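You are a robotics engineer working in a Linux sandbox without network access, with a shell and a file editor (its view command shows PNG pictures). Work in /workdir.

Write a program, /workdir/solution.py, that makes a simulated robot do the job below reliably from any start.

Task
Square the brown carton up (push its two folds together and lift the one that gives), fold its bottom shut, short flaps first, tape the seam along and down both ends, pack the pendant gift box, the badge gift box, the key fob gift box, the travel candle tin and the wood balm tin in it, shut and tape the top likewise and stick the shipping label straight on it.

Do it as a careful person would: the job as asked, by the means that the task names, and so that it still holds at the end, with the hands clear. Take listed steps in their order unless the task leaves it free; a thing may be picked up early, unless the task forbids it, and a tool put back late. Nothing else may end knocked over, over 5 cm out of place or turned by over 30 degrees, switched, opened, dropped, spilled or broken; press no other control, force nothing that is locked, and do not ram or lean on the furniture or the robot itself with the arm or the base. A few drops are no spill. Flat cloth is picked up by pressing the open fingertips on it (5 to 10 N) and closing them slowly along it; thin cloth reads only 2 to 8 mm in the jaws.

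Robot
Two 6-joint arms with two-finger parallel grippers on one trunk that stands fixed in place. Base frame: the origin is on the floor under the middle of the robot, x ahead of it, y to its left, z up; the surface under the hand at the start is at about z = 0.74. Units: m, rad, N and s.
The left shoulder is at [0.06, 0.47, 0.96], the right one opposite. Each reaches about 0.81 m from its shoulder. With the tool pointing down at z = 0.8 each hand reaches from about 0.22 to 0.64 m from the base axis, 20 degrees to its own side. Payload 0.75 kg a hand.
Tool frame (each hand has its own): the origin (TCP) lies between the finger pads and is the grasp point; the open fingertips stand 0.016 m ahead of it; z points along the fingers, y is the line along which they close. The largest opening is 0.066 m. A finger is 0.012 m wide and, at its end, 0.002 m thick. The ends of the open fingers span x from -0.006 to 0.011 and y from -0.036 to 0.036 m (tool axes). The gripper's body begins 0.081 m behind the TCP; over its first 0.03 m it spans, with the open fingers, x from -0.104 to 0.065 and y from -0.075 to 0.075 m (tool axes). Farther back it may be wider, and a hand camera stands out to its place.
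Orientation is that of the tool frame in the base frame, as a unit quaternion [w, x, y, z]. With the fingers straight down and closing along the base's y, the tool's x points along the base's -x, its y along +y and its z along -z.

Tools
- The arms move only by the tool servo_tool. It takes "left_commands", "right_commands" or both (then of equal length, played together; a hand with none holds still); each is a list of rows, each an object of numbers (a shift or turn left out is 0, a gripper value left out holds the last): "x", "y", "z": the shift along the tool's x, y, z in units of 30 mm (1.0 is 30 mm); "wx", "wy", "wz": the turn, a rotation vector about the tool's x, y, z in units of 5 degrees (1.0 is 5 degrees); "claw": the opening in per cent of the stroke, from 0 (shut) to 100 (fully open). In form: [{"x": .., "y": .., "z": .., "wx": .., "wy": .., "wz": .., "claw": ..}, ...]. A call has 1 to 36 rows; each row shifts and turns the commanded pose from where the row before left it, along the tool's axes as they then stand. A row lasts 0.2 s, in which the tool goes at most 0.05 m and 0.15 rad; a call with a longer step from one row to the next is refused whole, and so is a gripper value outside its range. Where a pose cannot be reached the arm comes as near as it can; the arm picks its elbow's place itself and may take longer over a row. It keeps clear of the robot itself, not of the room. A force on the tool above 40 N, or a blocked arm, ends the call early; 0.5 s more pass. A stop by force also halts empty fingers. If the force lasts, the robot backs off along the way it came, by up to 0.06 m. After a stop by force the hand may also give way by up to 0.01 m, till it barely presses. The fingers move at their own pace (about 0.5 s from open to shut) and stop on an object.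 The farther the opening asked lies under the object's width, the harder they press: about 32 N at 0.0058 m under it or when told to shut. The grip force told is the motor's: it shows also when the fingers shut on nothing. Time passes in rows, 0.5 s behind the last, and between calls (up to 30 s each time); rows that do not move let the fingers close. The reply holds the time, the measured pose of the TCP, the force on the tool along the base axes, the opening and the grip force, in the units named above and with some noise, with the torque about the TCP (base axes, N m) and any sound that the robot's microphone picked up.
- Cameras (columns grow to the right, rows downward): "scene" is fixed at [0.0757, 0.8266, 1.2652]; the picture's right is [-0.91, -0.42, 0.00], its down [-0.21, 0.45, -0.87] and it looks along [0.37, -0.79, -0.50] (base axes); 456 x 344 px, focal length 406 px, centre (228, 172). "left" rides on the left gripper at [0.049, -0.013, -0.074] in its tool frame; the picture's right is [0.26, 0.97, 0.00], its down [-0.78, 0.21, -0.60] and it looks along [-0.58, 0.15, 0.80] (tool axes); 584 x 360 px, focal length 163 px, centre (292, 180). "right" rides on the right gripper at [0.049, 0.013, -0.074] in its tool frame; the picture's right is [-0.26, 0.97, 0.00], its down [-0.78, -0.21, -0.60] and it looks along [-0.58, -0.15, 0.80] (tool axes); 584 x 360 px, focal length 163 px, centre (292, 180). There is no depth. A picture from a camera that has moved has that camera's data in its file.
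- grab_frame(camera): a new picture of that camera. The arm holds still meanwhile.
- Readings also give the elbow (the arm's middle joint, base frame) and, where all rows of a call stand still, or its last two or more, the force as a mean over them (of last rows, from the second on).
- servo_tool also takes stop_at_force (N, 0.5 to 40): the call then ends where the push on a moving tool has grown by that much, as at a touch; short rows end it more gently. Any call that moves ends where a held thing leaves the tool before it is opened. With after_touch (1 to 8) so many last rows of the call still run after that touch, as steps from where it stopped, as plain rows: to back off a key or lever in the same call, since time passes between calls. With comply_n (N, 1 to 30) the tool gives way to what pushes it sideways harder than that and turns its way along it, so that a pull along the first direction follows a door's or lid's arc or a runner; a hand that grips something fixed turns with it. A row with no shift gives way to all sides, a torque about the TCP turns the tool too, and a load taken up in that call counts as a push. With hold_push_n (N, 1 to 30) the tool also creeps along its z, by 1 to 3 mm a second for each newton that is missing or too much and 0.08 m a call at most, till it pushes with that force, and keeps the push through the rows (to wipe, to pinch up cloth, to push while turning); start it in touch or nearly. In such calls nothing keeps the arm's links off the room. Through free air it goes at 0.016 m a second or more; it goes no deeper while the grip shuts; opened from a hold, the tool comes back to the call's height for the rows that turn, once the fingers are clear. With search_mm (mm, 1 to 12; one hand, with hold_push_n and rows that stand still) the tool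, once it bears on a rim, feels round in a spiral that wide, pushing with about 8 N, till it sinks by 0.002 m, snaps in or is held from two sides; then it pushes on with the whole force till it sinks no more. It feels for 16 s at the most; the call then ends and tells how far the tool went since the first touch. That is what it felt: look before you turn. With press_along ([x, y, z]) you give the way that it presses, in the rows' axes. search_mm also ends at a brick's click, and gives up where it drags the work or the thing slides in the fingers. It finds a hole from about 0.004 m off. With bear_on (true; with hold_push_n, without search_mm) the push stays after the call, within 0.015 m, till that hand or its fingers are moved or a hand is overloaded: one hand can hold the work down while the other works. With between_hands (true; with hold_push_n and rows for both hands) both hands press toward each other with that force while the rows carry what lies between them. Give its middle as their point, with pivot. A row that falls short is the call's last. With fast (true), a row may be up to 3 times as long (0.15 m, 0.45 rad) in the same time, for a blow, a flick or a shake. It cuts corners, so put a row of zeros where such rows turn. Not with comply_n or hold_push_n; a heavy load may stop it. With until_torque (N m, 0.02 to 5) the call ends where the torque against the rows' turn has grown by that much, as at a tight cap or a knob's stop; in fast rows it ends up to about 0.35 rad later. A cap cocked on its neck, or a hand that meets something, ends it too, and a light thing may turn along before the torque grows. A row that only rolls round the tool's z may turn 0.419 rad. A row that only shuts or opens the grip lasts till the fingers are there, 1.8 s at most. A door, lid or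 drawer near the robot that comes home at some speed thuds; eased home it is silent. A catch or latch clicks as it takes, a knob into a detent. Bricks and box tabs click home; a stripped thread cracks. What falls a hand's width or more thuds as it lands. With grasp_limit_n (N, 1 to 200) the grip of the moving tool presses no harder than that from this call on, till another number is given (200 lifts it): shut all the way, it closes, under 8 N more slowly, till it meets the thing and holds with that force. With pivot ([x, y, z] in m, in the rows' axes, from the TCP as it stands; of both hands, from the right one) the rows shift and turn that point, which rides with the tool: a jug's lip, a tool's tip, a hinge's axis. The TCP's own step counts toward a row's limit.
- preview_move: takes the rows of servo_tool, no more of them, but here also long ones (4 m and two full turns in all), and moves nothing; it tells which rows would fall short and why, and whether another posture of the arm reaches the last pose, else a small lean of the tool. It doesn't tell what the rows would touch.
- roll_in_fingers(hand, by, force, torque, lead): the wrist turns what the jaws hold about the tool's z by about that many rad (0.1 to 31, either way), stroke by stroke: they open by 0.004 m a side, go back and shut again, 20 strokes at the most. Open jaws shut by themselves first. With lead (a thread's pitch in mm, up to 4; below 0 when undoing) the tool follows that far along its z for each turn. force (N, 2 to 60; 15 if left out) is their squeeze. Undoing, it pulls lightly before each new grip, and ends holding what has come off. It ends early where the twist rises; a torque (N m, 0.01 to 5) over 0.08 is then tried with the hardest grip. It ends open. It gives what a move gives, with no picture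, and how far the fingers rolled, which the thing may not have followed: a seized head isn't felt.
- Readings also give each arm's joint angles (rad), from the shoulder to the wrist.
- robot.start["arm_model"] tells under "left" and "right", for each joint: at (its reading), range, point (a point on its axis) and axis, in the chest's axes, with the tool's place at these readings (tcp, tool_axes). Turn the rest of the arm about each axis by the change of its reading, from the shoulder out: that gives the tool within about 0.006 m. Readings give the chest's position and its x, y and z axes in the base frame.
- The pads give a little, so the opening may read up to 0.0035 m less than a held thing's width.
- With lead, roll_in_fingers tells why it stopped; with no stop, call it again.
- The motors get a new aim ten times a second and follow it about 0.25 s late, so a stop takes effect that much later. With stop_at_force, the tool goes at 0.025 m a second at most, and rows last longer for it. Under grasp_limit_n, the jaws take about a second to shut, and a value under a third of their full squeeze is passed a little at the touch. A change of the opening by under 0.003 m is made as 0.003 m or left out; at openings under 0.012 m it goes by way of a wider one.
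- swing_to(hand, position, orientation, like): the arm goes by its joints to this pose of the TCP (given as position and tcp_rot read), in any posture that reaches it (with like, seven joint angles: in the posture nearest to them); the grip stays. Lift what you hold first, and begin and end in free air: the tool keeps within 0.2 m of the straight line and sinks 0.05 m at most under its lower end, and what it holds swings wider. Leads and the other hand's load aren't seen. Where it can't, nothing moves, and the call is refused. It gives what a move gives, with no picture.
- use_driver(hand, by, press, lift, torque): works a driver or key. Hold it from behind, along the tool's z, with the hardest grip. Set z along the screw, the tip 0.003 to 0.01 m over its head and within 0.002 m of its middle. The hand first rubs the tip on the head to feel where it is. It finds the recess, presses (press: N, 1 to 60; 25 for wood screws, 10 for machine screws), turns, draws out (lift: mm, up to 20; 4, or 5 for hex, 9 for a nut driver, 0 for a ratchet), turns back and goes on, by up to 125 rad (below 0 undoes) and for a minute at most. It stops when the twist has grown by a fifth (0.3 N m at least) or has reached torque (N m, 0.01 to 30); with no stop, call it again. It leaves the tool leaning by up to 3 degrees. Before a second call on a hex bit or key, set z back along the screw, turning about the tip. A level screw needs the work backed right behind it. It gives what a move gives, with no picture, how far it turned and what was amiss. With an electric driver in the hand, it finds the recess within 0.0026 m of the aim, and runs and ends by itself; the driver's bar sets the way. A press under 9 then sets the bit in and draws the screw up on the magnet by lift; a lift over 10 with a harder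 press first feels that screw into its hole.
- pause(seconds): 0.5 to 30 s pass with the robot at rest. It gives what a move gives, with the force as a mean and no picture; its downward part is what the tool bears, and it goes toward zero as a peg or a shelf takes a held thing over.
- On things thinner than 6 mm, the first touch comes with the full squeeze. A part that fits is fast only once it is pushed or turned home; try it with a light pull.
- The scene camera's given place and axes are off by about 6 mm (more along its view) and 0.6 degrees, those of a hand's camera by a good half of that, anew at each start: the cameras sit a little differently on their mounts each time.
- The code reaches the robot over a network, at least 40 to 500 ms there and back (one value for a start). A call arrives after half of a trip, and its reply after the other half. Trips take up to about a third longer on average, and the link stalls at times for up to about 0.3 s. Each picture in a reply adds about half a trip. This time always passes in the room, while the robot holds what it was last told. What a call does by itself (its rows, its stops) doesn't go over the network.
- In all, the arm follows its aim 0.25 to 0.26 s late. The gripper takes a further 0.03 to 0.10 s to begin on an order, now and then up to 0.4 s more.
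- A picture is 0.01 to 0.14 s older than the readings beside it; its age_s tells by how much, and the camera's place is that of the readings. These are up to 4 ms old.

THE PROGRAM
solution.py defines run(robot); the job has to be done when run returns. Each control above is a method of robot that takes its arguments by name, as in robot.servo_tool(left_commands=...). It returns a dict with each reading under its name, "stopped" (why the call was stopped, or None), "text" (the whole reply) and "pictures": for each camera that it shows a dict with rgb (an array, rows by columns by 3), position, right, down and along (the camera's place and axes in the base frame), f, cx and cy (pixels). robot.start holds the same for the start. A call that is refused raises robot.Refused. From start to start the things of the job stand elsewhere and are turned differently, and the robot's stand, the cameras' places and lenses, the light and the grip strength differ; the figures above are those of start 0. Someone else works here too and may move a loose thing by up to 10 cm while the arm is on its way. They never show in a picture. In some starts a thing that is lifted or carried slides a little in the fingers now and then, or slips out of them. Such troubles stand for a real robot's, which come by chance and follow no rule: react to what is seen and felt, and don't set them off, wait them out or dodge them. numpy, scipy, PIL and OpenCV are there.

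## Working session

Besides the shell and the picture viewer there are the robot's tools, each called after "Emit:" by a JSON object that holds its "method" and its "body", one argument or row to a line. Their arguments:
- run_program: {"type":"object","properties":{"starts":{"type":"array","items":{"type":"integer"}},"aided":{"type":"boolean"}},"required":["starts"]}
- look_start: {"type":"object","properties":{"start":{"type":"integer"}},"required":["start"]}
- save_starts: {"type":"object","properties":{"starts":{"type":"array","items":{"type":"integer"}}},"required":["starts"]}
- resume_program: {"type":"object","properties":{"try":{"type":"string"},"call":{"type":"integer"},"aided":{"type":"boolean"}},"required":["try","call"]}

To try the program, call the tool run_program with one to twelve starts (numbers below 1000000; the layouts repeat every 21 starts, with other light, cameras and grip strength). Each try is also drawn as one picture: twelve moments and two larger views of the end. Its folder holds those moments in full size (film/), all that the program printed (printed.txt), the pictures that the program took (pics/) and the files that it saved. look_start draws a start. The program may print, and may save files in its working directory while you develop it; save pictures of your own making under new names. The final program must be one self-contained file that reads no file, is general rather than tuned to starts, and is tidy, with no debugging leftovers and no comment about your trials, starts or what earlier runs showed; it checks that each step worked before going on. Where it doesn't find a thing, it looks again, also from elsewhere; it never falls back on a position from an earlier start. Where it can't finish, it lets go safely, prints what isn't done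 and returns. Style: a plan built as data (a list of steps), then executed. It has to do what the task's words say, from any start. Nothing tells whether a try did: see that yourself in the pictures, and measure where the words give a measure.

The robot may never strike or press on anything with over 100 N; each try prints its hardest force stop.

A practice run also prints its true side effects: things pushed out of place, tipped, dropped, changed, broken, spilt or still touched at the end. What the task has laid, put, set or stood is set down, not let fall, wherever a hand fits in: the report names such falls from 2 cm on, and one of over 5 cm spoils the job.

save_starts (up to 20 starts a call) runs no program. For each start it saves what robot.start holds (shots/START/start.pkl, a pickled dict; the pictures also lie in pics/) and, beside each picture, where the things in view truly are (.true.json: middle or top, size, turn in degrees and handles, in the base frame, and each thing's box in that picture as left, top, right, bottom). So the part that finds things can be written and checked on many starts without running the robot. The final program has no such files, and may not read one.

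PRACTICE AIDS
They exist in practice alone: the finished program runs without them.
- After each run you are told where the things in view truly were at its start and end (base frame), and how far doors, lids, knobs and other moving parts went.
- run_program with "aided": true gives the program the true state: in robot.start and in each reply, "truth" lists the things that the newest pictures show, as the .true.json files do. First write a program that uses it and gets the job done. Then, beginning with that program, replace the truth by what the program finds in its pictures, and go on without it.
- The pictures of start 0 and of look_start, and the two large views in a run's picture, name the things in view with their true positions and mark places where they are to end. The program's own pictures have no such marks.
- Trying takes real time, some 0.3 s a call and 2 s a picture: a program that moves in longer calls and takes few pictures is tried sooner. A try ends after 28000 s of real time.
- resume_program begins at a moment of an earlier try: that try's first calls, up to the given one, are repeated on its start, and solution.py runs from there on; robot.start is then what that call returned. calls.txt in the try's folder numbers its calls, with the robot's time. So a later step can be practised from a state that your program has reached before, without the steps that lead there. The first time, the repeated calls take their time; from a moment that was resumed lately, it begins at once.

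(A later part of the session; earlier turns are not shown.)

```bash
cd /workdir; cat w/src/5_motion*; cat /tmp/e2.py
```

```text
# ---------------------------------------------------------------- motion

STIFFNESS = vec(75, 250, 220, 75, 150, 13)            # N m / rad
FRICTION = vec(1.8, 13.0, 8.0, 4.0, 4.0, 3.8) / 1000  # rad that a joint trails its command
SAG = vec(0, 0.045, 0.016, 0.113, 0.13, 0)            # rad / m of the hand's lever
TIP = vec(0.003, 0, 0.016)
FINGER = 0.033


@dataclass
class Goal:
    """A true pose of the tool, and the force that it is to push with at a point of the tool."""
    pose: np.ndarray
    push: np.ndarray = field(default_factory=lambda: np.zeros(3))
    at: np.ndarray = field(default_factory=TIP.copy)

    def moved(self, T):
        return replace(self, pose=T @ self.pose, push=along(T, self.push))

    def toward(self, other, t):
        pose = blend(self.pose @ shift(other.at), other.pose @ shift(other.at), t) @ shift(-other.at)
        return Goal(pose, (1 - t) * self.push + t * other.push, other.at)


def tip(point, way, push=0 * Z, at=TIP):
    """The goal that brings the fingertips (or the tool's point `at`) to a point."""
    return Goal(shift(point) @ attitude(way) @ shift(-at), np.array(push, float), at)


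class Arm:
    """Turns true joint angles into commands that allow for offsets, friction, sag and loads."""

    def __init__(self, hand, read):
        self.hand = hand
        self.offset = np.zeros(6)
        self.weight, self.weight_at = 0, np.zeros(3)
        self.anchor(read)

    def anchor(self, q):
        self.q = self.strained = q
        self.goal = Goal(forward(self.hand, q))
        self.sent = forward(self.hand, q - self.offset)
        self.slack, self.trim = np.zeros(6), np.zeros(6)

    def solve(self, pose, near=None):
        q = inverse(self.hand, pose, self.q if near is None else near)
        read = q - self.offset
        if apart(forward(self.hand, q), pose)[0] > 0.004 or (read < JOINT_LOW).any() or (read > JOINT_HIGH).any():
            raise Trouble(f"the {self.hand} arm cannot reach {place(pose).round(2)}")
        return q

    def command(self, q, goal):
        load = torques(self.hand, q, goal.at, goal.push) + torques(self.hand, q, self.weight_at, Z * self.weight)
        strained = q + self.trim + load / STIFFNESS
        self.slack = np.clip(self.slack + (strained - self.strained) / 0.0015, -1, 1)
        self.q, self.goal, self.strained = q, goal, strained
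        lift = SAG * torques(self.hand, q, -Z * 0.12, Z)
        return forward(self.hand, strained - self.offset + self.slack * FRICTION + lift)

    def row(self, pose):
        step, self.sent = inv(self.sent) @ pose, pose
        values = np.r_[place(step) / 0.03, np.degrees(rotvec(step)) / 5]
        return dict(zip(("x", "y", "z", "wx", "wy", "wz"), values.tolist()))


class Rig:
    """The robot's arms, cameras and microphone."""

    def __init__(self, robot):
        self.robot, self.reading, self.sounds = robot, robot.start, []
        self.calibration = Calibration()
        self.arms = {hand: Arm(hand, self.read(hand)) for hand in HANDS}
        self.whites = {name: View(picture).white for name, picture in robot.start["pictures"].items()}

    def call(self, tool, **arguments):
        reply = getattr(self.robot, tool)(**arguments)
        self.sounds += [line for line in reply["text"].splitlines() if line.startswith("heard")]
        if "left_position" in reply:
            self.reading = reply
        return reply

    def heard(self, sound):
        """Whether this sound has come since it was last asked."""
        heard, self.sounds = any(sound in line for line in self.sounds), []
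        return heard

    def read(self, hand):
        return np.delete(self.reading[hand + "_joint angles"], 2)

    def joints(self, hand):
        return self.read(hand) + self.arms[hand].offset

    def tool(self, hand):
        return forward(hand, self.joints(hand))

    def goal(self, hand):
        return self.arms[hand].goal

    def gap(self, hand):
        return self.reading[hand + "_finger_gap"]

    def adopt(self, calibration):
        self.calibration = calibration
        for hand, arm in self.arms.items():
            change, arm.offset = calibration.offset[hand] - arm.offset, calibration.offset[hand]
            arm.q, arm.strained = arm.q + change, arm.strained + change
            arm.goal = Goal(forward(hand, arm.q))

    def look(self, camera):
        view = View(self.call("grab_frame", camera=camera)["pictures"][camera], self.whites[camera])
        view.camera = camera
        if camera in HANDS:
            view.joints = self.read(camera)
            view.in_tool = inv(forward(camera, view.joints)) @ view.told
        view.pose = self.calibration.pose(view)
        return view

    def send(self, tracks, claw, **options):
        """Send tracks as rows; returns why the robot stopped, if it did."""
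        poses = {hand: [self.arms[hand].command(*step) for step in track] for hand, track in tracks.items()}
        rows = {hand: [] for hand in tracks}
        for step in zip(*poses.values()):
            ends = {hand: (self.arms[hand].sent, pose) for hand, pose in zip(poses, step)}
            parts = int(max(max(np.divide(apart(*pair), (0.045, 0.14))) for pair in ends.values())) + 1
            for hand, pair in ends.items():
                rows[hand] += [self.arms[hand].row(blend(*pair, (k + 1) / parts)) for k in range(parts)]
        for hand, opening in claw.items():
            if opening is not None:
                rows[hand][0]["claw"] = float(opening)
        for first in range(0, max(map(len, rows.values())), 36):
            commands = {hand + "_commands": rows[hand][first:first + 36] for hand in rows}
            reply = self.call("servo_tool", **commands, **options)
            if reply["stopped"] or "out of reach" in reply["text"]:
                return reply["stopped"] or "a pose is out of reach"

    def play(self, tracks, claw=None, **options):
        """Play, for each hand, a list of (joint angles, goal); the lists are equally long.

        Joint friction alone can read as a force stop, so a move is taken up again after one.
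        """
        claw = claw if isinstance(claw, dict) else dict.fromkeys(tracks, claw)
        for _ in range(5):
            idle = {hand: (arm.q, arm.goal) for hand, arm in self.arms.items()}
            why = self.send(tracks, claw, **options)
            if not why:
                return
            for hand in HANDS:
                self.swing(hand, self.joints(hand))
            distances = sum(norm([q - self.joints(hand) for q, _ in track], axis=1) for hand, track in tracks.items())
            tracks = {hand: tracks.get(hand, [idle[hand]] * len(distances))[distances.argmin():] for hand in HANDS}
        raise Blocked(why)

    def move(self, *stages, step=0.02, swivel=0.08, **options):
        """Go in straight lines through stages, each of them a goal for one hand or both."""
        tracks = {hand: [(self.arms[hand].q, self.goal(hand))] for hand in stages[0]}
        for stage in stages:
            n = int(max(max(np.divide(apart(tracks[h][-1][1].pose, stage[h].pose), (step, swivel))) for h in tracks)) + 1
            for hand, track in tracks.items():
                q, start = track[-1]
                for k in range(n):
                    goal = start.toward(stage[hand], (k + 1) / n)
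                    track.append((self.arms[hand].solve(goal.pose, q), goal))
        self.play({hand: track[1:] for hand, track in tracks.items()}, **options)

    def travel(self, *stages, step=0.035, swivel=0.12, **options):
        """Go through free air by the joints; a stage gives each hand a goal or joint angles."""
        tracks = {hand: [self.arms[hand].q] for hand in stages[0]}
        for stage in stages:
            ends, n = {}, 1
            for hand, track in tracks.items():
                end = stage[hand]
                ends[hand] = self.arms[hand].solve(end.pose, track[-1]) if isinstance(end, Goal) else np.array(end)
                poses = [forward(hand, q) for q in np.linspace(track[-1], ends[hand], 11)]
                n = max(n, 1 + int(10 * max(max(np.divide(apart(*p), (step, swivel))) for p in zip(poses, poses[1:]))))
            for hand, track in tracks.items():
                track += list(np.linspace(track[-1], ends[hand], n + 1)[1:])
        for hand in tracks:
            self.arms[hand].trim = np.zeros(6)
        self.play({h: [(q, Goal(forward(h, q))) for q in track[1:]] for h, track in tracks.items()}, **options)

    def swing(self, hand, q):
        """A joint move by the robot itself: it can flip the wrist, and it sets the command anew."""
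        arm = self.arms[hand]
        arm.anchor(q)
        arm.sent = arm.command(q, arm.goal)
        why = self.call("swing_to", hand=hand, position=place(arm.sent).tolist(),
                        orientation=np.roll(Rotation.from_matrix(arm.sent[:3, :3]).as_quat(), 1).tolist(),
                        like=np.insert(q - arm.offset, 2, 0).tolist())["stopped"]
        if why:
            arm.anchor(self.joints(hand))
            raise Blocked(why)

    def hold(self, *hands, **options):
        self.play({hand: [(self.arms[hand].q, self.goal(hand))] for hand in hands}, **options)

    def grip(self, hand, opening, limit=200):
        self.hold(hand, claw=opening, grasp_limit_n=limit)

    def miss(self, hand):
        """How far the point that the goal is about lies from where it should."""
        goal = self.goal(hand)
        return apply(self.tool(hand), goal.at) - apply(goal.pose, goal.at)

    def settle(self, *hands, within=0.0012):
        """Take out what friction has left, in free air."""
        for _ in range(3):
            astray = [hand for hand in hands if norm(self.miss(hand)) > within]
            if not astray:
                return
            for hand in astray:
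                self.arms[hand].trim += 0.7 * (self.arms[hand].q - self.joints(hand))
            self.hold(*astray)

    def nudge(self, step=0.02, claw=None, **shifts):
        """Shift hands from their goals, and end their push."""
        self.move({h: Goal(shift(d) @ self.goal(h).pose) for h, d in shifts.items()}, step=step, claw=claw)

def wall(job):
    r=job.rig;r.look('scene');T=r.robot.T;w=[t['now'] if 'back' not in k else 180-t['now'] for k,t in T.items() if 'wall' in k and t['n']==r.robot.n]
    if not w: r.look('left');w=[t['now'] if 'back' not in k else 180-t['now'] for k,t in T.items() if 'wall' in k and t['n']==r.robot.n]
    return w[0]
def trial(job,h,lc=0,forces=(9,13,17,21)):
    rig=job.rig;straighten(job);zr=lambda:apply(rig.tool('right'),PAD)[2]-TABLE
    H=lambda bite,a,s,press,play=0,lift=0:at_folds(job.carton,bite,a,s,32,20,0,0,press,play,lift)
    rig.travel(H(0,2,0,0,.012,.1), claw={"left": lc, "right": 100})
    rig.move(H(0,2,0,0,.012,.012));rig.settle(*HANDS)
    g=H(-.0052,2,0,4,.012);g['right']=replace(g['right'],push=-4*Z);rig.move(g,step=.004);z0=zr();zl=apply(rig.tool('left'),TIP)[2]-TABLE
    bite=z0+h-.0052
    rig.move({'right':H(bite,2,0,4,.012)['right']},step=.004);rig.settle('right',within=.0007)
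    rig.move(H(bite,2,0,4,.002),step=.004);z1=zr()
    rig.move(H(bite,2,5,8),step=.004);print('\nh%.1f c%d z0 %.1f zl %.1f at %.1f %.1f'%(h*1e3,lc,z0*1e3,zl*1e3,(z1-z0)*1e3,(zr()-z0)*1e3),end=' ')
    for s in forces:
        rig.move(H(bite,5,s,8),step=.004);w=wall(job)
        if rig.miss('right')[1]>.012: print('slip%d'%s,end='');break
        if w>3.2: print('OPEN%d'%s,end='');break
    rig.move(H(bite,2,4,4),H(bite,2,0,0,.012),H(bite,2,0,0,.012,.1),step=.008)
```

```bash
cd /workdir; cat w/src/7_carton* w/src/8_taping*
```

```text
# ---------------------------------------------------------------- turning and folding

STANDING = TABLE + 0.051 + FLAP
SEATED = TABLE + 0.051 + BOARD / 2
ON_ITS_SIDE = TABLE + WIDTH / 2 + BOARD
SHORT_RIM, LONG_RIM = 0.0475, 0.051
TOP, END = LONG_RIM + BOARD / 2, (LENGTH + BOARD) / 2


def level(x, y, z, yaw=0):
    return shift(x, y, z) @ turn(Z, yaw)


def slew(job, end):
    """Bring the shut carton to another place on the table."""
    for _ in range(3):
        drag(job, job.carton.deck(), end, 0.092, TOP, 5)
        watch(job)
        track(job)
        distance, angle = apart(job.carton.deck(), end)
        if distance < 0.015 and angle < 0.1:
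            return
    raise Trouble("the carton does not follow the fingers")


def roll(job, first, last, grip, end, top):
    """Take the carton between both hands by its end walls, and set it down at `end` with its top facing `top`.

    The hands roll from `first` to `last`: at 0 their cameras face the robot, at 90 upward.
    Their fingertips are apart across the carton's width, which keeps it square, and nearly
    at right angles to the walls, where they hold best.
    """
    rig, before, start = job.rig, job.carton, job.carton.deck()

    def done():
        return along(job.carton.pose, Z) @ top > 0.7

    def hands(frame, t, play=0, squeeze=0):
        angle = first + t * (last - first)
        tilt = 9 * sin(angle)
        return both(lambda s: tip(vec(grip[0], s * (END + play), grip[1]),
                                  pointing(vec(sin(tilt), -s * cos(tilt), 0), -X), -s * squeeze * Y)
                    .moved(frame @ turn(Y, angle)))

    def aloft(frame):
        return shift(0, 0, 0.905 - frame[2, 3]) @ frame

    if done():
        return
    rig.travel(hands(shift(0.11 * Z) @ start, 0, 0.035), claw=100)
    rig.move(hands(shift(0.03 * Z) @ start, 0, 0.018), hands(start, 0, 0.014))
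    print(' z%.0f,%.0f' % (rig.miss("left")[2] * 1e3, rig.miss("right")[2] * 1e3), end='')
    rig.settle(*HANDS)
    rig.move(hands(start, 0), hands(start, 0, 0, 10), step=0.004)
    try:
        rig.move(*[hands(blend(aloft(start), aloft(end), t), t, 0, 10) for t in np.linspace(0, 1, 13)], step=0.015)
    except Blocked:
        rig.move(hands(aloft(start), 0, 0, 10), hands(start, 0, 0, 10), step=0.01)
        raise
    rig.move(hands(shift(0.012 * Z) @ end, 1, 0, 10), step=0.012)
    rig.move(hands(shift(-0.002 * Z) @ end, 1, 0, 10), step=0.004)
    rig.move(*[hands(end, 1, 0, squeeze) for squeeze in (8, 6, 4, 2, 0)], hands(end, 1, 0.014), step=0.002)
    rig.move(hands(shift(0.02 * Z) @ end, 1, 0.025), hands(shift(0.11 * Z) @ end, 1, 0.045))
    job.carton = replace(before, pose=end @ turn(Y, last - first) @ inv(start) @ before.pose, squared=88)
    watch(job)
    track(job, guesses=[job.carton, before], squared=4)
    if not done():
        raise Trouble("the carton has slipped from the hands")


def fold_short_flaps(job, to):
    """Push both short flaps in and crease them in the jaws, so that they stay in.

    The push begins briskly, since the open tube shears under a slow one. While the hands hold
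    the end walls they take the carton to `to`.
    """
    rig, deck = job.rig, job.carton.deck()

    def pushing(angle, radius, tilt, gap=0.003):
        inward, height = radius * sin(angle) - gap * cos(angle), radius * cos(angle) + gap * sin(angle)
        return both(lambda s: tip(vec(0, s * (LENGTH / 2 - inward), SHORT_RIM + height), leaning(s, tilt)).moved(deck))

    def astride(inward, height, tilt, frame=deck):
        return both(lambda s: tip(vec(0, s * (LENGTH / 2 - inward), SHORT_RIM + height), leaning(s, tilt)).moved(frame))

    rig.travel(pushing(-20, 0.1, 45), claw=0)
    rig.move(pushing(-15, 0.06, 50))
    rig.move(pushing(25, 0.06, 47), pushing(55, 0.057, 41), step=0.044, swivel=0.13)
    rig.move(*[pushing(a, 0.055, 55 - 0.3 * a) for a in range(60, 91, 10)],
             *[pushing(a, 0.05, 28 - (a - 90) / 4) for a in range(100, 131, 10)], step=0.012)
    rig.move(*[pushing(a, 0.05, 22) for a in range(120, 50, -15)], astride(0.016, 0.045, 8))
    rig.move(astride(0.016, 0.03, 8), claw=85)
    rig.move(astride(0.016, -0.042, 8), step=0.01)
    rig.move(astride(0.008, -0.042, 5), claw=40)
    rig.move(astride(0.004, -0.042, 2), claw=10)
    if min(rig.reading[hand + "_grip_force"] for hand in HANDS) < 4:
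        raise Trouble("a short flap is not in the jaws")
    rig.move(astride(0.005, -0.042, 6), claw=22)
    rig.move(*[astride(0.005, -0.042 + 0.012 * sin(180 * t) ** 0.5, 6, blend(deck, to, t)) for t in np.linspace(0.05, 0.95, 10)],
             astride(0.005, -0.042, 6, to), step=0.015)
    rig.move(astride(0.016, -0.035, 10, to), claw=85)
    rig.move(astride(0.016, 0.03, 22, to), step=0.015)
    rig.move({hand: tip(apply(rig.goal(hand).pose, TIP) + Z * 0.075, homeward(hand, rig.goal(hand).pose, 40)) for hand in HANDS})
    job.carton = replace(job.carton.folded(SHORT, 98), pose=to @ inv(deck) @ job.carton.pose)
    watch(job)
    track(job, squared=3)


def on_long_flap(side, angle, radius, gap):
    """A point off the outer face of the far (1) or near (-1) long flap."""
    inward, height = radius * sin(angle) - gap * cos(angle), radius * cos(angle) + gap * sin(angle)
    return vec(side * (WIDTH / 2 + 0.001 - inward), 0, LONG_RIM + height)


def fold_long_flaps(job):
    """Push both long flaps in at once; they spring back half way."""
    rig, deck, start = job.rig, job.carton.deck(), min(job.carton.long_flaps().max(), 10)
    ways = {1: tilted(DOWN, 52, 50), -1: tilted(DOWN, 210, 42)}

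    def pushing(angle, force=0, out=0):
        radius, slope = np.interp(angle, (-45, 0, 35, 90), (0.068, 0.064, 0.063, 0.056)) + out, max(angle, 0)
        return both(lambda s: tip(on_long_flap(s, angle, radius, 0.004), ways[s],
                                  -force * vec(s * cos(slope), 0, sin(slope))).moved(deck))

    def bending(angle):
        return pushing(angle, min(0.55 * (angle - start + 2), np.interp(angle, (25, 65, 90), (7, 4, 5))))

    rig.travel(pushing(start / 2 - 12, out=0.075), pushing(start - 14, out=0.035), claw=0)
    rig.move(pushing(start - 10))
    rig.settle(*HANDS)
    rig.move(*map(bending, np.linspace(start - 2, 35, 8)), step=0.008)
    rig.move(*map(bending, (50, 65, 80, 90)), pushing(90, 10), step=0.008)
    rig.move(pushing(80), pushing(60), pushing(40, out=0.007), pushing(25, out=0.037), step=0.012)
    job.carton = job.carton.folded(LONG, 49)
    watch(job)
    track(job, squared=2, flaps=(8, 0))
    if job.carton.long_flaps().min() < 35:
        raise Trouble("a long flap still stands up")


def spread_long_flaps(job):
    """Bend both long flaps out, to make room for a hand in the carton."""
    rig, deck = job.rig, job.carton.deck()
    ways = {1: tilted(turn(Z, 90) @ DOWN, 124, 36), -1: tilted(turn(Z, -90) @ DOWN, 289, 33)}

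    def pushing(angle, radius, force=0):
        return both(lambda s: tip(on_long_flap(s, angle, radius, -0.004), ways[s],
                                  force * vec(s * cos(angle), 0, sin(angle)), PAD * vec(1, -1, 1)).moved(deck))

    rig.travel(pushing(6, 0.11), claw=100)
    rig.move(pushing(10, 0.06))
    rig.settle(*HANDS)
    rig.move(*[pushing(angle, 0.06, force) for angle, force in ((0, 0), (-8, 4), (-20, 6), (-35, 6), (-50, 6), (-65, 5), (-80, 5))], step=0.008)
    rig.move(*[pushing(angle, 0.06) for angle in (-65, -45, -25)], pushing(-10, 0.11), step=0.012)
    job.carton = job.carton.folded(LONG, -40)
    watch(job)
    track(job, flaps=(12, 0))
    if job.carton.long_flaps().max() > -22:
        raise Trouble("a long flap still stands up")


# ---------------------------------------------------------------- taping

GRIP = shift(0.05, 0, -0.005) @ axes(X, -Y, -Z) @ turn(Y, 35)
GUN_HULL = np.vstack([drum(*ROLLER[:2], ROLLER_RADIUS, (-0.029, 0.025))[0], TAPE_ROLL.corners,
                      block((0.06, 0.2), (-0.02, 0.03), (-0.029,))])


def gun_goal(job, gun, push=0 * Z):
    """The right hand's goal that puts the gun at this pose.

    A gun that has cocked in the jaws is left so, and only its roller is brought to its place.
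    """
    cocked = turn_about(ROLLER, Z, -np.degrees(np.arcsin(job.gun_in_tool[1, 0])))
    return Goal(gun @ cocked @ inv(job.gun_in_tool), np.array(push, float), apply(job.gun_in_tool, ROLLER))


def reared(lying, t, lift=0):
    """The gun on its way from lying flat (t = 0) to standing on its roller (t = 1).

    It swings to the right of the forearm's line meanwhile, to keep the wrist from passing through straight.
    """
    swing = np.clip(heading(place(lying) - SHOULDER["right"]) - 33 - heading(lying[:3, 0]), -50, -10)
    gun = lying @ turn_about(HUB, Z, swing * t) @ shift(ROLLER) @ turn(Y, 45 * t) @ turn(X, 55 * t ** 3) @ shift(-ROLLER)
    return shift(0, 0, TABLE + lift - apply(gun, GUN_HULL)[:, 2].min()) @ gun


def see_gun(job):
    """Bring the gun's pose in the hand up to date."""
    rig, known = job.rig, job.gun_in_tool
    if rig.gap("right") < 0.012:
        raise Trouble("the tape gun has slipped from the hand")
    result = fit_world([rig.look("right")], [HANDLE_AND_HUB], lambda x: rig.tool("right") @ nudge(x) @ known,
                       (0.003, 0.002, 0.003, 0.02, 0.08, 0.08), reaches=(40, 30, 20, 12, 6, 4, 4))
    if result.hits < 40:
        raise Trouble("the tape gun is not in the hand as it should be")
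    job.gun_in_tool = nudge(result.x) @ known


def take_gun(job):
    """Grip the handle and rear the gun up on its roller, since it would twist out if lifted flat."""
    rig, arm = job.rig, job.rig.arms["right"]
    lying = approach(job, "right", GUN, lambda pose: Goal(shift(0.09 * Z) @ pose @ GRIP))
    if job.gun_home is None or apart(lying, job.gun_home)[0] > 0.03:
        job.gun_home = lying
    rig.move({"right": Goal(shift(0.03 * Z) @ lying @ GRIP)}, claw=62)
    rig.settle("right")
    rig.move({"right": Goal(lying @ GRIP)}, step=0.01)
    rig.settle("right")
    rig.grip("right", 0)
    if not 0.015 < rig.gap("right") < 0.026:
        raise Trouble("the hand has missed the tape gun")
    job.gun_in_tool, job.put_back["right"] = inv(rig.tool("right")) @ lying, put_gun_back
    see_gun(job)
    arm.weight, arm.weight_at = GUN_WEIGHT / 2, apply(job.gun_in_tool, GUN_BALANCE)
    rig.move(*[{"right": gun_goal(job, reared(lying, t, 0.002 * t))} for t in np.linspace(0.1, 1, 10)], swivel=0.05)
    arm.weight = GUN_WEIGHT
    rig.move({"right": gun_goal(job, reared(lying, 1, 0.05))})
    see_gun(job)


def put_gun_back(job):
    rig, arm, lying = job.rig, job.rig.arms["right"], job.gun_home
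    see_gun(job)
    rig.move({"right": gun_goal(job, reared(lying, 1, 0.05))}, step=0.025)
    see_gun(job)
    rig.move({"right": gun_goal(job, reared(lying, 1, 0.002))}, step=0.012)
    arm.weight = GUN_WEIGHT / 2
    rig.move(*[{"right": gun_goal(job, reared(lying, t, 0.002 * t))} for t in np.linspace(0.9, 0.1, 9)], swivel=0.05)
    see_gun(job)
    rig.move({"right": gun_goal(job, lying)}, swivel=0.05)
    arm.weight = 0
    job.put_back.clear()
    rig.grip("right", 70)
    rig.nudge(right=vec(-0.01, 0, 0.09))


@dataclass(frozen=True)
class Spot:
    """A point of the tape's way, in the carton's level frame, and how far the gun leans ahead there.

    `facing` is 0 on the first end wall, 90 on top and 180 on the last.
    """
    along_seam: float
    height: float
    facing: float
    lean: float

    def point(self):
        return vec(0, self.along_seam, self.height)

    def normal(self):
        return vec(0, -cos(self.facing), sin(self.facing))


FIRST_WALL = [Spot(-END, TOP - depth, 0, lean) for depth, lean in ((0.044, -56), (0.026, -62), (0.008, -64))]
FIRST_EDGE = [Spot(-END, TOP, facing, lean) for facing, lean in ((0, -62), (30, -42), (60, -21), (90, 0))]
SEAM = [Spot(s, TOP, 90, max(0, 100 * s)) for s in np.linspace(-0.1, 0.1, 11)]
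LAST_EDGE = [Spot(END, TOP, facing, lean) for facing, lean in ((90, 10), (120, 27), (150, 44), (180, 60))]
LAST_WALL = [Spot(END, TOP - depth, 180, 60) for depth in (0.007, 0.026, 0.044)]


def rolling(job, spot, force=0, clear=0):
    """The stage with the roller pressed on a spot, or held clear of it."""
    deck, roller = job.carton.deck(), spot.point() + spot.normal() * (ROLLER_RADIUS + 0.001 + clear)
    gun = deck @ shift(roller) @ turn(X, -spot.lean) @ axes(-Z, -Y, -X) @ shift(-ROLLER)
    return {"right": gun_goal(job, gun, along(deck, -force * spot.normal()))}


def dab(job, spot):
    """Press the roller on a spot of a wall till the tape is heard to run or the gun gives in the jaws."""
    rig = job.rig
    rig.move(rolling(job, spot, clear=0.008), step=0.01, swivel=0.06)
    see_gun(job)
    rig.move(rolling(job, spot, clear=0.008))
    rig.settle("right")
    rig.heard("rip")
    gap, aim = rig.gap("right"), spot
    for force in (1, 2, 3, 3, 4, 4, 5, 5, 6, 7):
        rig.move(rolling(job, aim, force), step=0.004)
        too_high = aim.height + rig.miss("right")[2] - spot.height
        if rig.heard("rip"):
            break
        if rig.gap("right") > gap + 0.0004:
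            print('COCK', end='')
            break
        aim = replace(aim, height=aim.height - 0.6 * too_high)
    print("%.0f/f%d" % ((TOP - spot.height - too_high) * 1e3, force), end=" ")
    rig.move(rolling(job, aim), rolling(job, aim, clear=0.008), step=0.008)


def stroke(job, spots):
    """Roll the tape on along the top."""
    rig = job.rig
    rig.move(rolling(job, spots[0], clear=0.008), step=0.015)
    see_gun(job)
    rig.move(rolling(job, spots[0], clear=0.008))
    rig.settle("right")
    rig.move(rolling(job, spots[0]), rolling(job, spots[0], 6), step=0.004)
    rig.move(*[rolling(job, spot, 6) for spot in spots[1:]], step=0.007)
    rig.move(rolling(job, spots[-1]), rolling(job, spots[-1], clear=0.008), step=0.008)


def hold_seam(job):
    """Press both long flaps down, one with each finger of the left hand."""
    rig, deck = job.rig, job.carton.deck()

    def holding(height, force=0):
        way = pointing(vec(0, -sin(36), -cos(36)), Y)
        return {"left": tip(vec(0, 0.07, TOP + height), way, -Z * force).moved(deck)}

    rig.travel(holding(0.1), claw=90)
    rig.move(holding(0.06))
    rig.settle("left")
    rig.move(holding(0.04, 4), holding(0.002, 12), holding(0.002, 22), step=0.008)
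    if abs(rig.miss("left")[2]) > 0.012:
        raise Trouble("the long flaps do not lie flat")


def hold_flap(job):
    """Move the left hand out of the gun's way, to press on the far flap alone."""
    rig, deck = job.rig, job.carton.deck()

    def holding(height, force=0):
        way = pointing(tilted(DOWN, 50, 48)[:3, 2], -X)
        return {"left": tip(vec(0.058, 0.02, TOP + height), way, -Z * force).moved(deck)}

    rig.nudge(left=along(deck, vec(0, 0, 0.001)))
    rig.nudge(left=along(deck, vec(0.01, 0.03, 0.05)))
    rig.travel(holding(0.05), claw=0)
    rig.move(holding(0.002), holding(0.002, 18), step=0.012)


def cut(job):
    """Tip the gun back, so that the tape lies over the blade, and draw it away till the tape parts."""
    rig, spot = job.rig, Spot(END, TOP - 0.05, 180, 35)
    rig.heard("snap")
    rig.move(rolling(job, spot, clear=0.025), step=0.01, swivel=0.05)
    for height in (0.05, 0.08, 0.11):
        rig.move(rolling(job, replace(spot, height=TOP + height), clear=0.025), step=0.015)
        if rig.heard("snap"):
            return


def lay_strip(job):
    """Lay a strip up one end wall, along the seam and down the other."""
    rig, waiting = job.rig, Spot(-END - 0.06, TOP + 0.02, 90, 0)
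    locate(job, GUN, ["right"])
    hold_seam(job)
    take_gun(job)
    rig.move(rolling(job, waiting), step=0.025)
    rig.move(rolling(job, FIRST_WALL[0], clear=0.025), step=0.025)
    for spot in FIRST_WALL:
        dab(job, spot)
    rig.move(*[rolling(job, spot, clear=0.01) for spot in FIRST_EDGE], swivel=0.035)
    stroke(job, SEAM[:6])
    hold_flap(job)
    stroke(job, SEAM[4:])
    rig.move(*[rolling(job, spot, clear=0.01) for spot in LAST_EDGE], swivel=0.06)
    for spot in LAST_WALL:
        dab(job, spot)
    cut(job)
    rig.nudge(left=Z * 0.001)
    rig.nudge(left=vec(0, 0.1, 0.06))
    rig.travel({"left": REST})
    rig.move(rolling(job, SEAM[5], clear=0.04), rolling(job, waiting), step=0.025)
    put_gun_back(job)
    rig.travel({"right": REST}, claw=100)


def is_taped(job):
    """Look at the seam from both ends; tape shows as a change of colour from the card beside it."""
    watch(job)
    views = track(job, HANDS, [job.carton.folded(LONG, angle) for angle in (90, 49)], flaps=(5, 0))
    if job.carton.long_flaps().min() < 80:
        return False
    rig, deck = job.rig, job.carton.deck()
    rig.travel({"left": tip(vec(0, 0.16, 0.1), pointing(vec(0, -0.4, -1), -Z)).moved(deck),
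                "right": tip(vec(0, -0.17, 0.1), pointing(vec(0.5, 0.5, -1), -Z)).moved(deck)})
    views += [rig.look(hand) for hand in HANDS]
    watch(job)

    def taped(spot, view):
        point = spot.point() - Z * 0.006 * (spot.facing != 90)
        if along(deck, spot.normal()) @ unit(place(view.pose) - apply(deck, point)) < 0.15:
            return False
        pixels = view.pixel(view.local(apply(deck, point + block((-0.045, -0.012, 0.012, 0.045), (0,), (0,)))))[None]
        colours = np.array([sample(image, pixels)[0] for image in (view.u, view.v, np.log(view.bright))])
        change = norm(colours[:, 1:3].mean(1) - colours[:, ::3].mean(1))
        return change > 0.15 and colours[2].min() > -1.2

    return all([any([taped(spot, view) for view in views]) for spot in FIRST_WALL + SEAM + LAST_WALL])


def tape(job):
    lay_strip(job)
    if not is_taped(job):
        raise Trouble("the tape does not stick all the way")
```

```bash
cd /workdir; cat w/src/8a* w/src/8b* w/src/9*; cat w/mk.py w/dev.py
```

```text
# ---------------------------------------------------------------- packing

FLOOR, CARRY = -0.048, 0.22
# The hand in the frame of a thing's foot. It leans toward its camera, and so fits into the carton.
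PINCH = shift(0.013 * Z) @ DOWN @ turn(Y, -22) @ shift(-TIP[0], 0, -0.008)
HAND_HULL = np.vstack([block((-0.002, 0.008), (-0.033, 0.033), (0.016,)), block((-0.007, 0.014), (-0.04, 0.04), (0,)),
                       block((-0.01, 0.018), (-0.05, 0.05), (-0.02, -0.045)), block((-0.02, 0.02), (-0.078, 0.078), (-0.075,)),
                       block((0.062,), (-0.03, 0, 0.03), (-0.071, -0.091)), block((0.03,), (0,), (-0.12, -0.15))])


def best_pinch(job, hand, thing, pose):
    """The frame of the thing's foot, turned so that hand and arm have the most room."""
    others = [other.outline(job.places[other.name]) for other in THINGS
              if other is not thing and job.places.get(other.name) is not None]
    others = np.vstack(others + [CARTON.points(job.carton.corners())])

    def room(foot):
        try:
            joints = [job.rig.arms[hand].solve(shift(0, 0, lift) @ foot @ PINCH, REST) for lift in (0, 0.08)]
        except Trouble:
            return -1
        gap = norm(apply(foot @ PINCH, HAND_HULL)[:, None] - others, axis=2).min()
        ease = min(min(q[4] / 0.4, (q[2] - 0.6) / 0.4, (2.9 - abs(q[5])) / 0.4) for q in joints)
        return min(gap / 0.025, ease, 1) - 0.03 * abs(joints[0][5])

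    return max((pose @ shift(0, 0, -thing.height) @ turn(Z, yaw) for yaw in range(0, 360, thing.symmetry)), key=room)


def holds(rig, hand, thing):
    return abs(rig.gap(hand) - thing.width + 0.001) < 0.005


def set_back(job, hand, thing, grip):
    rig = job.rig
    if holds(rig, hand, thing):
        rig.nudge(**{hand: Z * max(0, 0.97 - place(rig.goal(hand).pose)[2])})
        carry(rig, hand, shift(CARRY * Z) @ grip)
        rig.move({hand: Goal(grip)}, step=0.012)


def carry(rig, hand, pose):
    """Turn the wrist first and travel then, so that the hand keeps its height."""
    q = rig.arms[hand].solve(pose)
    rig.travel({hand: np.r_[rig.arms[hand].q[:5], q[5]]}, {hand: q})


def pick(job, thing):
    """Take a thing from the table; returns the hand that has it."""
    rig = job.rig
    hand = "left" if locate(job, thing)[1, 3] > 0 else "right"
    pose = approach(job, hand, thing, lambda pose: Goal(shift(0.08 * Z) @ best_pinch(job, hand, thing, pose) @ PINCH))
    grip = best_pinch(job, hand, thing, pose) @ PINCH
    rig.travel({hand: Goal(shift(0.045 * Z) @ grip)}, claw=min(100, (thing.width + 0.014) / 0.00066))
    rig.settle(hand)
    share, seen = thing.match(rig.look(hand), pose); print('   low %.2f %.0f' % (share, apart(seen, pose)[0] * 1e3), end='')
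    if share < 0.4 or apart(seen, pose)[0] > 0.008:
        raise Trouble(f"the {thing.name} has been moved")
    rig.move({hand: Goal(grip)}, step=0.01)
    if rig.miss(hand)[2] > 0.009:
        raise Trouble(f"a finger has come down on the {thing.name}")
    rig.settle(hand)
    rig.grip(hand, 0, limit=10)
    if not holds(rig, hand, thing):
        raise Trouble(f"the hand has missed the {thing.name}")
    job.put_back[hand] = partial(set_back, hand=hand, thing=thing, grip=grip)
    rig.move({hand: Goal(shift(0.03 * Z) @ grip)}, step=0.008)
    rig.move({hand: Goal(shift(CARRY * Z) @ grip)})
    return hand


def pack(job, thing, berth):
    """Set a thing down with its foot at `berth` in the carton's level frame."""
    rig = job.rig
    hand = pick(job, thing)

    def at_height(z, lean=0):
        pose = job.carton.deck() @ berth @ PINCH
        pose = shift(0, 0, z - pose[2, 3]) @ pose
        return {hand: Goal(turn_about(place(pose), X, -SIDE[hand] * lean) @ pose)}

    carry(rig, hand, at_height(0.985, 25)[hand].pose)
    if not holds(rig, hand, thing):
        raise Trouble(f"the {thing.name} has slipped from the hand")
    track(job)
    foot = job.carton.deck() @ berth
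    goal = foot @ PINCH
    rig.move(at_height(0.97, 20), at_height(0.885))
    rig.settle(hand)
    rig.move({hand: Goal(shift(0.012 * Z) @ goal)}, step=0.012)
    rig.settle(hand)
    rig.move({hand: Goal(shift(-0.002 * Z) @ goal)}, step=0.004)
    rig.grip(hand, min(100, (thing.width + 0.01) / 0.00066))
    job.put_back.clear()
    job.places[thing.name] = None
    rig.move(at_height(0.885), step=0.012)
    packed = thing.shows(rig.look(hand), foot @ shift(0, 0, thing.height)); item(job, thing, hand)
    rig.move(at_height(0.985, 25))
    rig.travel({hand: REST}, claw=100)
    if not packed:
        raise Trouble(f"the {thing.name} is not in its place in the carton")


# ---------------------------------------------------------------- the label

NIP, NIP_TILT = vec(0, -0.041, 0), 25
# How far the fingertips are ahead of their place at the flat label, and above it, while it peels off or rolls on.
PEEL = [(0.001, 0.008), (0.002, 0.02), (0.007, 0.035), (0.013, 0.048), (0.019, 0.058), (0.019, 0.075)]
# The label as it hangs from the fingertips, in level axes.
DROOP = [(-0.0145, 0.007), (0.02, -0.009), (0.036, -0.02), (0.079, -0.057)]
HANGING = Shape("white", [(np.array([(x, y, z) for y, z in pair for x in (-LABEL_HALF[0], LABEL_HALF[0])]),
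                           [(0, 1), (0, 2), (1, 3), (2, 3)]) for pair in zip(DROOP, DROOP[1:])], 0.004)


def nipping(label, ahead=0, above=0):
    """The stage with one left finger under the label's free end and the other on it."""
    return {"left": tip(NIP + vec(0, ahead, above), pointing(vec(0, cos(NIP_TILT), -sin(NIP_TILT)), X)).moved(label)}


def pressing(label, x, y, above=0, force=0):
    """The stage with the right fingertips on a point of the label, or over it."""
    return {"right": tip(apply(label, vec(x, y, above)), tilted(label @ axes(-Y, -X, -Z), -90, 32), -Z * force)}


def slide_out(job, label):
    """Open the left hand a little and draw it from under the label."""
    job.rig.move(nipping(label, 0.003, 0.012), claw=20, grasp_limit_n=200)
    job.put_back.clear()
    job.rig.move(nipping(label, -0.035, 0.012), step=0.003)
    job.rig.move(nipping(label, -0.06, 0.15))


def return_label(job, label):
    job.rig.nudge(left=Z * 0.08)
    job.rig.travel(nipping(label, 0, 0.14))
    job.rig.move(*[nipping(label, *point) for point in reversed(PEEL)], step=0.005)
    slide_out(job, label)


def take_label(job):
    """Take the label by the end that stands out from the feeder, and peel it off."""
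    rig = job.rig
    label = approach(job, "left", LABEL,
                     lambda pose: tip(apply(pose, vec(0, -0.05, 0.08)), homeward("left", shift(place(pose)) @ DOWN, 30)))
    rig.travel({"left": REST})
    rig.swing("left", rig.arms["left"].solve(nipping(label, -0.03, 0.13)["left"].pose, -vec(*REST)))
    rig.move(nipping(label, -0.04, 0.06))
    share, label = LABEL.match(rig.look("left"), label); print("   feeder %.2f" % share, end="")
    if share < 0.6:
        raise Trouble("the label is not where it is expected")
    rig.move(nipping(label, -0.035), claw=45)
    rig.settle("left")
    rig.move(nipping(label), nipping(label, 0.001, 0.005), step=0.008)
    rig.settle("left")
    rig.grip("left", 0, limit=15)
    job.put_back["left"] = partial(return_label, label=label)
    rig.move(*[nipping(label, *point) for point in PEEL], step=0.005)
    rig.move(nipping(label, 0, 0.14))


def aim_label(job, label):
    """Bring the hanging label over its place; returns the frame that the fingers have to go by for that."""
    rig, aim, hover = job.rig, label, label @ shift(NIP + vec(0, *PEEL[-1]))
    rig.travel(nipping(label, 0, 0.14))
    rig.travel(pressing(label, 0, 0.1, 0.07), claw=100)
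    for _ in range(4):
        rig.move(nipping(aim, *PEEL[-1]))
        rig.settle("left")
        result = fit_world([rig.look("right")], [HANGING], lambda x: shift(x[3] * Z) @ slide(hover, x), (0.012, 0.012, 8, 0.004))
        print("   hanging", result.x * vec(1e3, 1e3, 1, 1e3), "%.2f" % result.share)
        if result.share < 0.55:
            raise Trouble("the label is not in the hand")
        if norm(result.x[:2]) < 0.003 and abs(result.x[2]) < 1:
            break
        aim = hover @ inv(slide(hover, result.x)) @ aim
    return aim


def see_label(job, expected):
    """Where the label lies on the carton."""
    job.rig.move(pressing(expected, 0, 0.07, 0.08), claw=100)
    result = fit_world([job.rig.look("right")], [PAPER], lambda x: slide(expected, x), (0.012, 0.012, 6))
    print("   lying", result.x * vec(1e3, 1e3, 1), "%.2f" % result.share)
    if result.share < 0.6:
        raise Trouble("the label does not lie flat on the carton")
    return slide(expected, result.x)


def press(job, label, points):
    job.rig.move(pressing(label, *points[0], 0.02), claw=0)
    job.rig.move(*[pressing(label, *point, above, force) for point in points
                   for above, force in ((0.005, 0), (0, 0), (0, 8), (0, 8), (0, 0), (0.005, 0))], step=0.012)


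def lay_label(job, berth):
    """Roll the label on from its far end, and hold it down while the finger under it slides out."""
    rig = job.rig
    take_label(job)
    track(job, ("right", "scene"))
    label = job.carton.deck() @ berth
    aim = aim_label(job, label)
    rig.move(*[nipping(aim, *point) for point in reversed(PEEL)], step=0.004)
    press(job, label, [(0, 0.045), (0, 0.025)])
    rig.move(pressing(label, 0, 0.005, 0.005), pressing(label, 0, 0.005), pressing(label, 0, 0.005, 0, 8), step=0.008)
    slide_out(job, aim)
    rig.move(pressing(label, 0, 0.005), pressing(label, 0, 0.005, 0.02), step=0.008)
    rig.swing("left", vec(*REST))


def press_label(job, berth):
    """Press the label down all over, from the middle outward."""
    label = see_label(job, job.carton.deck() @ berth)
    columns = zip((0.0095, -0.0095, -0.0285, 0.0285), (1, -1, 1, -1))
    press(job, label, [(x, way * y) for x, way in columns for y in np.linspace(0.0475, -0.0475, 6)])
    job.rig.move(pressing(label, 0, 0, 0.08))
    watch(job)
    track(job)
    on_top = inv(job.carton.deck()) @ see_label(job, job.carton.deck() @ berth); lab(job, "right")
    job.rig.travel(dict.fromkeys(HANDS, REST))
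    if abs(wrap(heading(on_top[:3, 0]), 180)) > 5 or (abs(apply(on_top, PAPER.corners)) > (0.082, END, 1)).any():
        raise Trouble("the label does not lie straight on the top")


# ---------------------------------------------------------------- the plan

LABEL_PLACE = level(0.031, 0, TOP, 180)
PLAN = [
    ("look round and calibrate the arms", survey),
    ("square the carton up", square_up),
    ("stand it bottom up", roll, 0, 90, (-0.035, 0.028), level(0.39, 0, STANDING), -Z),
    ("fold the bottom's short flaps", fold_short_flaps, level(0.425, -0.075, STANDING, 46)),
    ("fold the bottom's long flaps", fold_long_flaps),
    ("tape the bottom", tape),
    ("turn the carton straight", slew, level(0.41, 0, STANDING)),
    ("lay it on its side", roll, 90, 0, (-0.035, 0.028), level(0.345, 0.02, ON_ITS_SIDE), X),
    ("stand it on its bottom", roll, 9, -81, (0.026, 0.034), level(0.36, 0.045, SEATED), Z),
    ("open the top wide", spread_long_flaps),
    ("pack the pendant gift box", pack, PENDANT, level(0.036, 0, FLOOR)),
    ("pack the badge gift box", pack, BADGE, level(-0.036, 0, FLOOR, 180)),
    ("pack the key fob gift box", pack, KEY_FOB, level(-0.028, 0, FLOOR + 2 * BADGE.height, 180)),
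    ("pack the travel candle tin", pack, CANDLE, level(0.04, 0, FLOOR + 2 * PENDANT.height)),
    ("pack the wood balm tin", pack, BALM, level(-0.019, 0.004, FLOOR + 2 * (BADGE.height + KEY_FOB.height), 90)),
    ("fold the top's short flaps", fold_short_flaps, level(0.425, -0.075, SEATED, 46)),
    ("fold the top's long flaps", fold_long_flaps),
    ("tape the top", tape),
    ("lay the label on", lay_label, LABEL_PLACE),
    ("press the label down", press_label, LABEL_PLACE),
]


def withdraw(job, hand):
    """Open a hand where it is, lift it clear of the work and bring it to rest."""
    rig = job.rig
    rig.arms[hand].weight = 0
    rig.swing(hand, rig.joints(hand))
    rig.grip(hand, 100)
    with suppress(Trouble):
        rig.nudge(**{hand: along(rig.goal(hand).pose, -0.015 * Z)})
        while rig.goal(hand).pose[2, 3] < 1:
            rig.nudge(**{hand: 0.04 * Z})
    rig.swing(hand, vec(*REST))


def let_go(job):
    """Put back what the hands hold, and bring them clear; a hand that holds nothing goes first."""
    put_back = dict(job.put_back)
    for hand in sorted(HANDS, key=lambda hand: hand in put_back):
        with suppress(Trouble, job.rig.robot.Refused):
            if hand in put_back:
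                put_back[hand](job)
        with suppress(Trouble, job.rig.robot.Refused):
            withdraw(job, hand)
    job.put_back.clear()


def carry_out(job, name, action, *arguments):
    """Try a step up to three times; tells whether it worked."""
    for attempt in range(3):
        try:
            if attempt and job.carton is not None and job.carton.squared > 30:
                watch(job)
                track(job, squared=3, flaps=(8, 0))
            action(job, *arguments)
            return True
        except (Trouble, job.rig.robot.Refused) as why:
            print(f"Could not {name}: {why}."); failed(job, why)
            let_go(job)
    return False


def run(robot):
    job = Job(robot)
    for number, step in enumerate(PLAN):
        if not carry_out(job, *step):
            print("Not done:", "; ".join(name for name, *_ in PLAN[number:]))
            return
    print("The carton is packed, taped and labelled.")
"""mk.py LAST [run state first] < extra"""
import sys,glob,zlib,base64,pickle,os
src=''.join(open(f).read() for f in sorted(glob.glob('/workdir/w/src/*.py')))
if sys.argv[1]=='final': open('/workdir/solution.py','w').write(src);sys.exit()
last=int(sys.argv[1]);state='';first=0
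if len(sys.argv)>2:
    d=f'/workdir/runs/{sys.argv[2]}';b=open(f'{d}/state_{sys.argv[3]}.pkl','rb').read();state=base64.b64encode(zlib.compress(b)).decode()
    first=int(sys.argv[4] if len(sys.argv)>4 else sys.argv[3]) if (len(sys.argv)>4 or sys.argv[3].isdigit()) else 99;print('resume',os.path.basename(d),'call',pickle.loads(b)[0])
extra='' if sys.stdin.isatty() else sys.stdin.read()
s=src+open('/workdir/w/dev.py').read()+f'STATE={state!r};FIRST={first};LAST={last}\n'+extra
compile(s,'s','exec');open('/workdir/solution.py','w').write(s)

# ======== development tail
import pickle, base64, zlib, traceback
np.set_printoptions(suppress=True,linewidth=200,precision=1)
class Spy:
    def __init__(s,r,n=0): s.r=r;s.n=n;s.start=r.start;s.Refused=r.Refused;s.T={};s.seen=[];s.log=[];s.packed=set()
    def __getattr__(s,k):
        def f(**a):
            s.n+=1
            o=getattr(s.r,k)(**a)
            for l in o['text'].splitlines():
                if l.startswith('heard') and HEAR: print('    #',s.n,l)
                elif 'short' in l or 'meet' in l: print('    #',s.n,'TEXT',l[:200])
            if o.get('stopped'): print('    #',s.n,'STOP',o['stopped'][11:85])
            for t in o.get('truth') or ():
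                p=s.T.get(t['name'])
                if p and t['name'] not in s.packed and 'carton' not in t['name'] and 'leaflet' not in t['name'] and t['centre'][2]<p['centre'][2]+.003>t['centre'][2]-.003>p['centre'][2]-.006 and (t['centre'][2]<.765 or 'feeder' in t['name']) and norm(np.subtract(p['centre'],t['centre']))>.006: print('    # MOVED',t['name'][:9],p['n'],I(p['centre']),p['yaw'],'->',s.n,I(t['centre']),t['yaw'])
            if o.get('truth'): s.seen=o['truth'];s.T.update({t['name']:dict(t,n=s.n) for t in o['truth']})
            return o
        return f
HEAR=False
_play=Rig.play
def play(self,tracks,claw=None,**o):
    _play(self,tracks,claw,**o)
    for h in tracks:
        a=self.arms[h];self.robot.log.append(dict(n=self.robot.n,h=h,q=a.q,got=self.joints(h),slack=a.slack,trim=a.trim.copy(),push=a.goal.push,w=a.weight,F=self.reading[h+'_wrist_force'],gap=round(self.gap(h)*1e3,1),gf=self.reading[h+'_grip_force'],truth={t['name']:t for t in self.robot.seen if 'flap' not in t['name']},sent=inverse(h,a.sent,a.q)+a.offset))
Rig.play=play
_look=Rig.look
def look(self,c):
    v=_look(self,c);v.n=self.robot.n;VIEWS.append(dict(n=v.n,camera=c,pose=v.pose,white=v.white,focal=v.focal,centre=v.centre,truth=self.robot.seen,tool={h:self.tool(h) for h in HANDS},gap={h:self.gap(h) for h in HANDS},rgb=v.rgb));return v
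Rig.look=look;VIEWS=[]
PARTS={'':(0,-.076,0),'back wall':(0,.076,0),'left wall':(.11,0,0),'right wall':(-.11,0,0)}
for e,s_ in(('bottom',-1),('top',1)): PARTS.update({f'front {e} flap':(0,-.076,s_*.051),f'back {e} flap':(0,.076,s_*.051),f'left {e} flap':(.11,0,s_*.047),f'right {e} flap':(-.11,0,s_*.047)})
def st(job,tag=''):
    r=job.rig;print('  ',r.robot.n,tag,*[f"{h[0]} miss {r.miss(h)*1e3} {np.degrees(rotvec(r.tool(h)@inv(r.goal(h).pose)))} F {np.array(r.reading[h+'_wrist_force'])} g{r.gap(h)*1e3:.0f}" for h in HANDS])
def truth(job,*cams,tag=''):
    r=job.rig;n0=r.robot.n
    for c in cams: r.look(c)
    T={k:t for k,t in r.robot.T.items() if t['n']>(n0 if cams else n0-4)};o=[];P=[];Q=[];wall=None
    for n,t in T.items():
        k=n[13:]
        if n.startswith('brown carton') and k in PARTS:
            P.append(PARTS[k]);Q.append(t['pivot'] if 'flap' in k else t['centre'])
            if 'flap' in k and abs(t['now'])>1.5: o.append(''.join(w[0] for w in k.split()[:2])+' %.0f'%t['now'])
            if 'wall' in k: wall=t['now'] if 'back' not in k else 180-t['now']
    s=''
    if wall is not None and wall>80 and wall<100 and len(P)>2:
        P,Q=np.array(P),np.array(Q);M=np.eye(4);M[:3,:3]=Rotation.align_vectors(Q-Q.mean(0),P-P.mean(0))[0].as_matrix();M[:3,3]=Q.mean(0)-M[:3,:3]@P.mean(0);job.true=M
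        s=f'c {I(place(M))} y{heading(M[:3,0])-90:.0f}'
        if job.carton: s+=f' e {I(place(inv(Carton(M,90).deck())@job.carton.deck()))} {wrap(heading(job.carton.pose[:3,0])-heading(M[:3,0])):.1f}'
    elif 'brown carton' in T:
        t=T['brown carton'];s=f"front {t['centre']} yaw {t['yaw']+90} tilt {t['tilt']}"
        if job.carton: s+=f" est {apply(job.carton.pose,vec(0,-.076,0))*1e3} {heading(job.carton.pose[:3,0])-90:.1f} {job.carton.squared:.0f}"
    print(' >>',r.robot.n,tag,s,'w',wall,*[a for a in o if not a.endswith((' 90',' 97',' 98'))])
def I(v): return ','.join('%.0f'%(a*1e3) for a in v)
def gun(job,*cams,tag=''):
    from scipy.optimize import least_squares
    r=job.rig
    for c in cams: r.look(c)
    t=r.robot.T.get('red tape gun')
    if not t or t['n']<r.robot.n-2: print('   no gun');return
    est=r.tool('right')@job.gun_in_tool;c,h=np.array(t['centre']),np.array(t['handles'][0])
    def res(w):
        G=spin(w)@attitude(est);return np.r_[(along(G,vec(.0938,.0169,0))-(c-h))*1000,np.degrees(np.arccos(np.clip(G[2,2],-1,1)))-t['tilt'],w*2]
    G=shift(h)@spin(least_squares(res,np.zeros(3)).x)@attitude(est);D=inv(Carton(job.true,90).deck() if hasattr(job,'true') else job.carton.deck());L=D@G
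    print('   G',r.robot.n,tag,'at',I(apply(L,ROLLER)-Z*TOP),'e-t',I(apply(D@est,ROLLER)-apply(L,ROLLER)),'t%.0f l%.0f y%.0f'%(np.degrees(np.arctan2(-L[1,0],-L[2,0])),np.degrees(np.arcsin(L[2,2])),np.degrees(np.arcsin(L[1,2]))),'miss',I(along(D,r.miss('right'))),'F',I(along(D,np.array(r.reading['right_wrist_force']))/1e3),'g%.1f'%(r.gap('right')*1e3))
    job.truegun=G
def item(job,thing,hand):
    t=job.rig.robot.T.get(thing.name);job.rig.robot.packed.add(thing.name)
    if not t or t['n']<job.rig.robot.n: print('     not seen');return
    c=np.array(t['centre']);tool=job.rig.tool(hand)
    print(' I',thing.name[:5],'t',t['tilt'],I(apply(inv(Carton(job.true,90).deck()),c)) if hasattr(job,'true') else '',end='')
def checkpoint(job,name):
    r=job.rig;spy=r.robot;r.robot=None;rd=r.reading;r.reading={k:v for k,v in rd.items() if k.startswith(HANDS)}
    d={k:v for k,v in vars(job).items()}
    pickle.dump((spy.n,pack(d)),open(f'state_{name}.pkl','wb'));r.robot=spy
def pack(o):
    if isinstance(o,dict): return {k:pack(v) for k,v in o.items()}
    if isinstance(o,(list,tuple)): return type(o)(pack(v) for v in o)
    if type(o).__name__ in globals() and hasattr(o,'__dict__') and not isinstance(o,type): return {'__c':type(o).__name__,**pack(vars(o))}
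    return o
def unpack(o):
    if isinstance(o,dict):
        d={k:unpack(v) for k,v in o.items() if k!='__c'}
        if '__c' not in o: return d
        x=object.__new__(globals()[o['__c']]);vars(x).update(d);return x
    if isinstance(o,(list,tuple)): return type(o)(unpack(v) for v in o)
    return o
def run(robot):
    if STATE:
        n,d=pickle.loads(zlib.decompress(base64.b64decode(STATE)));job=object.__new__(Job);vars(job).update(FRESH());vars(job).update(unpack(d));job.rig.robot=Spy(robot,n)
    else: job=Job(Spy(robot))
    try:
        for number,step in list(enumerate(PLAN))[FIRST:LAST+1]:
            if not carry_out(job,*step): print('GAVE UP');break
            print(f' [{number}]',end='');checkpoint(job,number+1)
            if AFTER and number in (1,2,3,8,14,15,19): truth(job)
        if 'extra' in globals(): extra(job)
    except Exception as e: print('FAILED at call',job.rig.robot.n,type(e).__name__,e,[f'{f.name}:{f.lineno}' for f in traceback.extract_tb(e.__traceback__)[1:]]);truth(job,'scene')
    pickle.dump(job.rig.robot.log,open('log.pkl','wb'));pickle.dump(VIEWS,open('views.pkl','wb'))
def failed(job,e):
    print('   FAILED at call',job.rig.robot.n,[f'{f.name}:{f.lineno}' for f in traceback.extract_tb(e.__traceback__)[1:]]);truth(job,'scene')
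def FRESH(): return dict(put_back={},places={},gun_in_tool=None,gun_home=None)
AFTER=True

def lab(job,*cams,tag=''):
    r=job.rig
    for c in cams: r.look(c)
    t,f=r.robot.T.get('shipping label'),r.robot.T.get('label feeder')
    print('   L',r.robot.n,tag,*([I(t['centre']),'yaw',t['yaw'],'tilt',t['tilt'],'size',I(t['size']),'z',I(t['foot_top_z'])] if t and t['n']>r.robot.n-len(cams) else ['unseen']),'feeder',*([I(f['centre']),f['yaw']] if f else []),'tip',I(apply(r.tool('left'),TIP)),'miss',I(r.miss('left')),'F',I(np.array(r.reading['left_wrist_force'])/1e3),'g%.1f'%(r.gap('left')*1e3))
```

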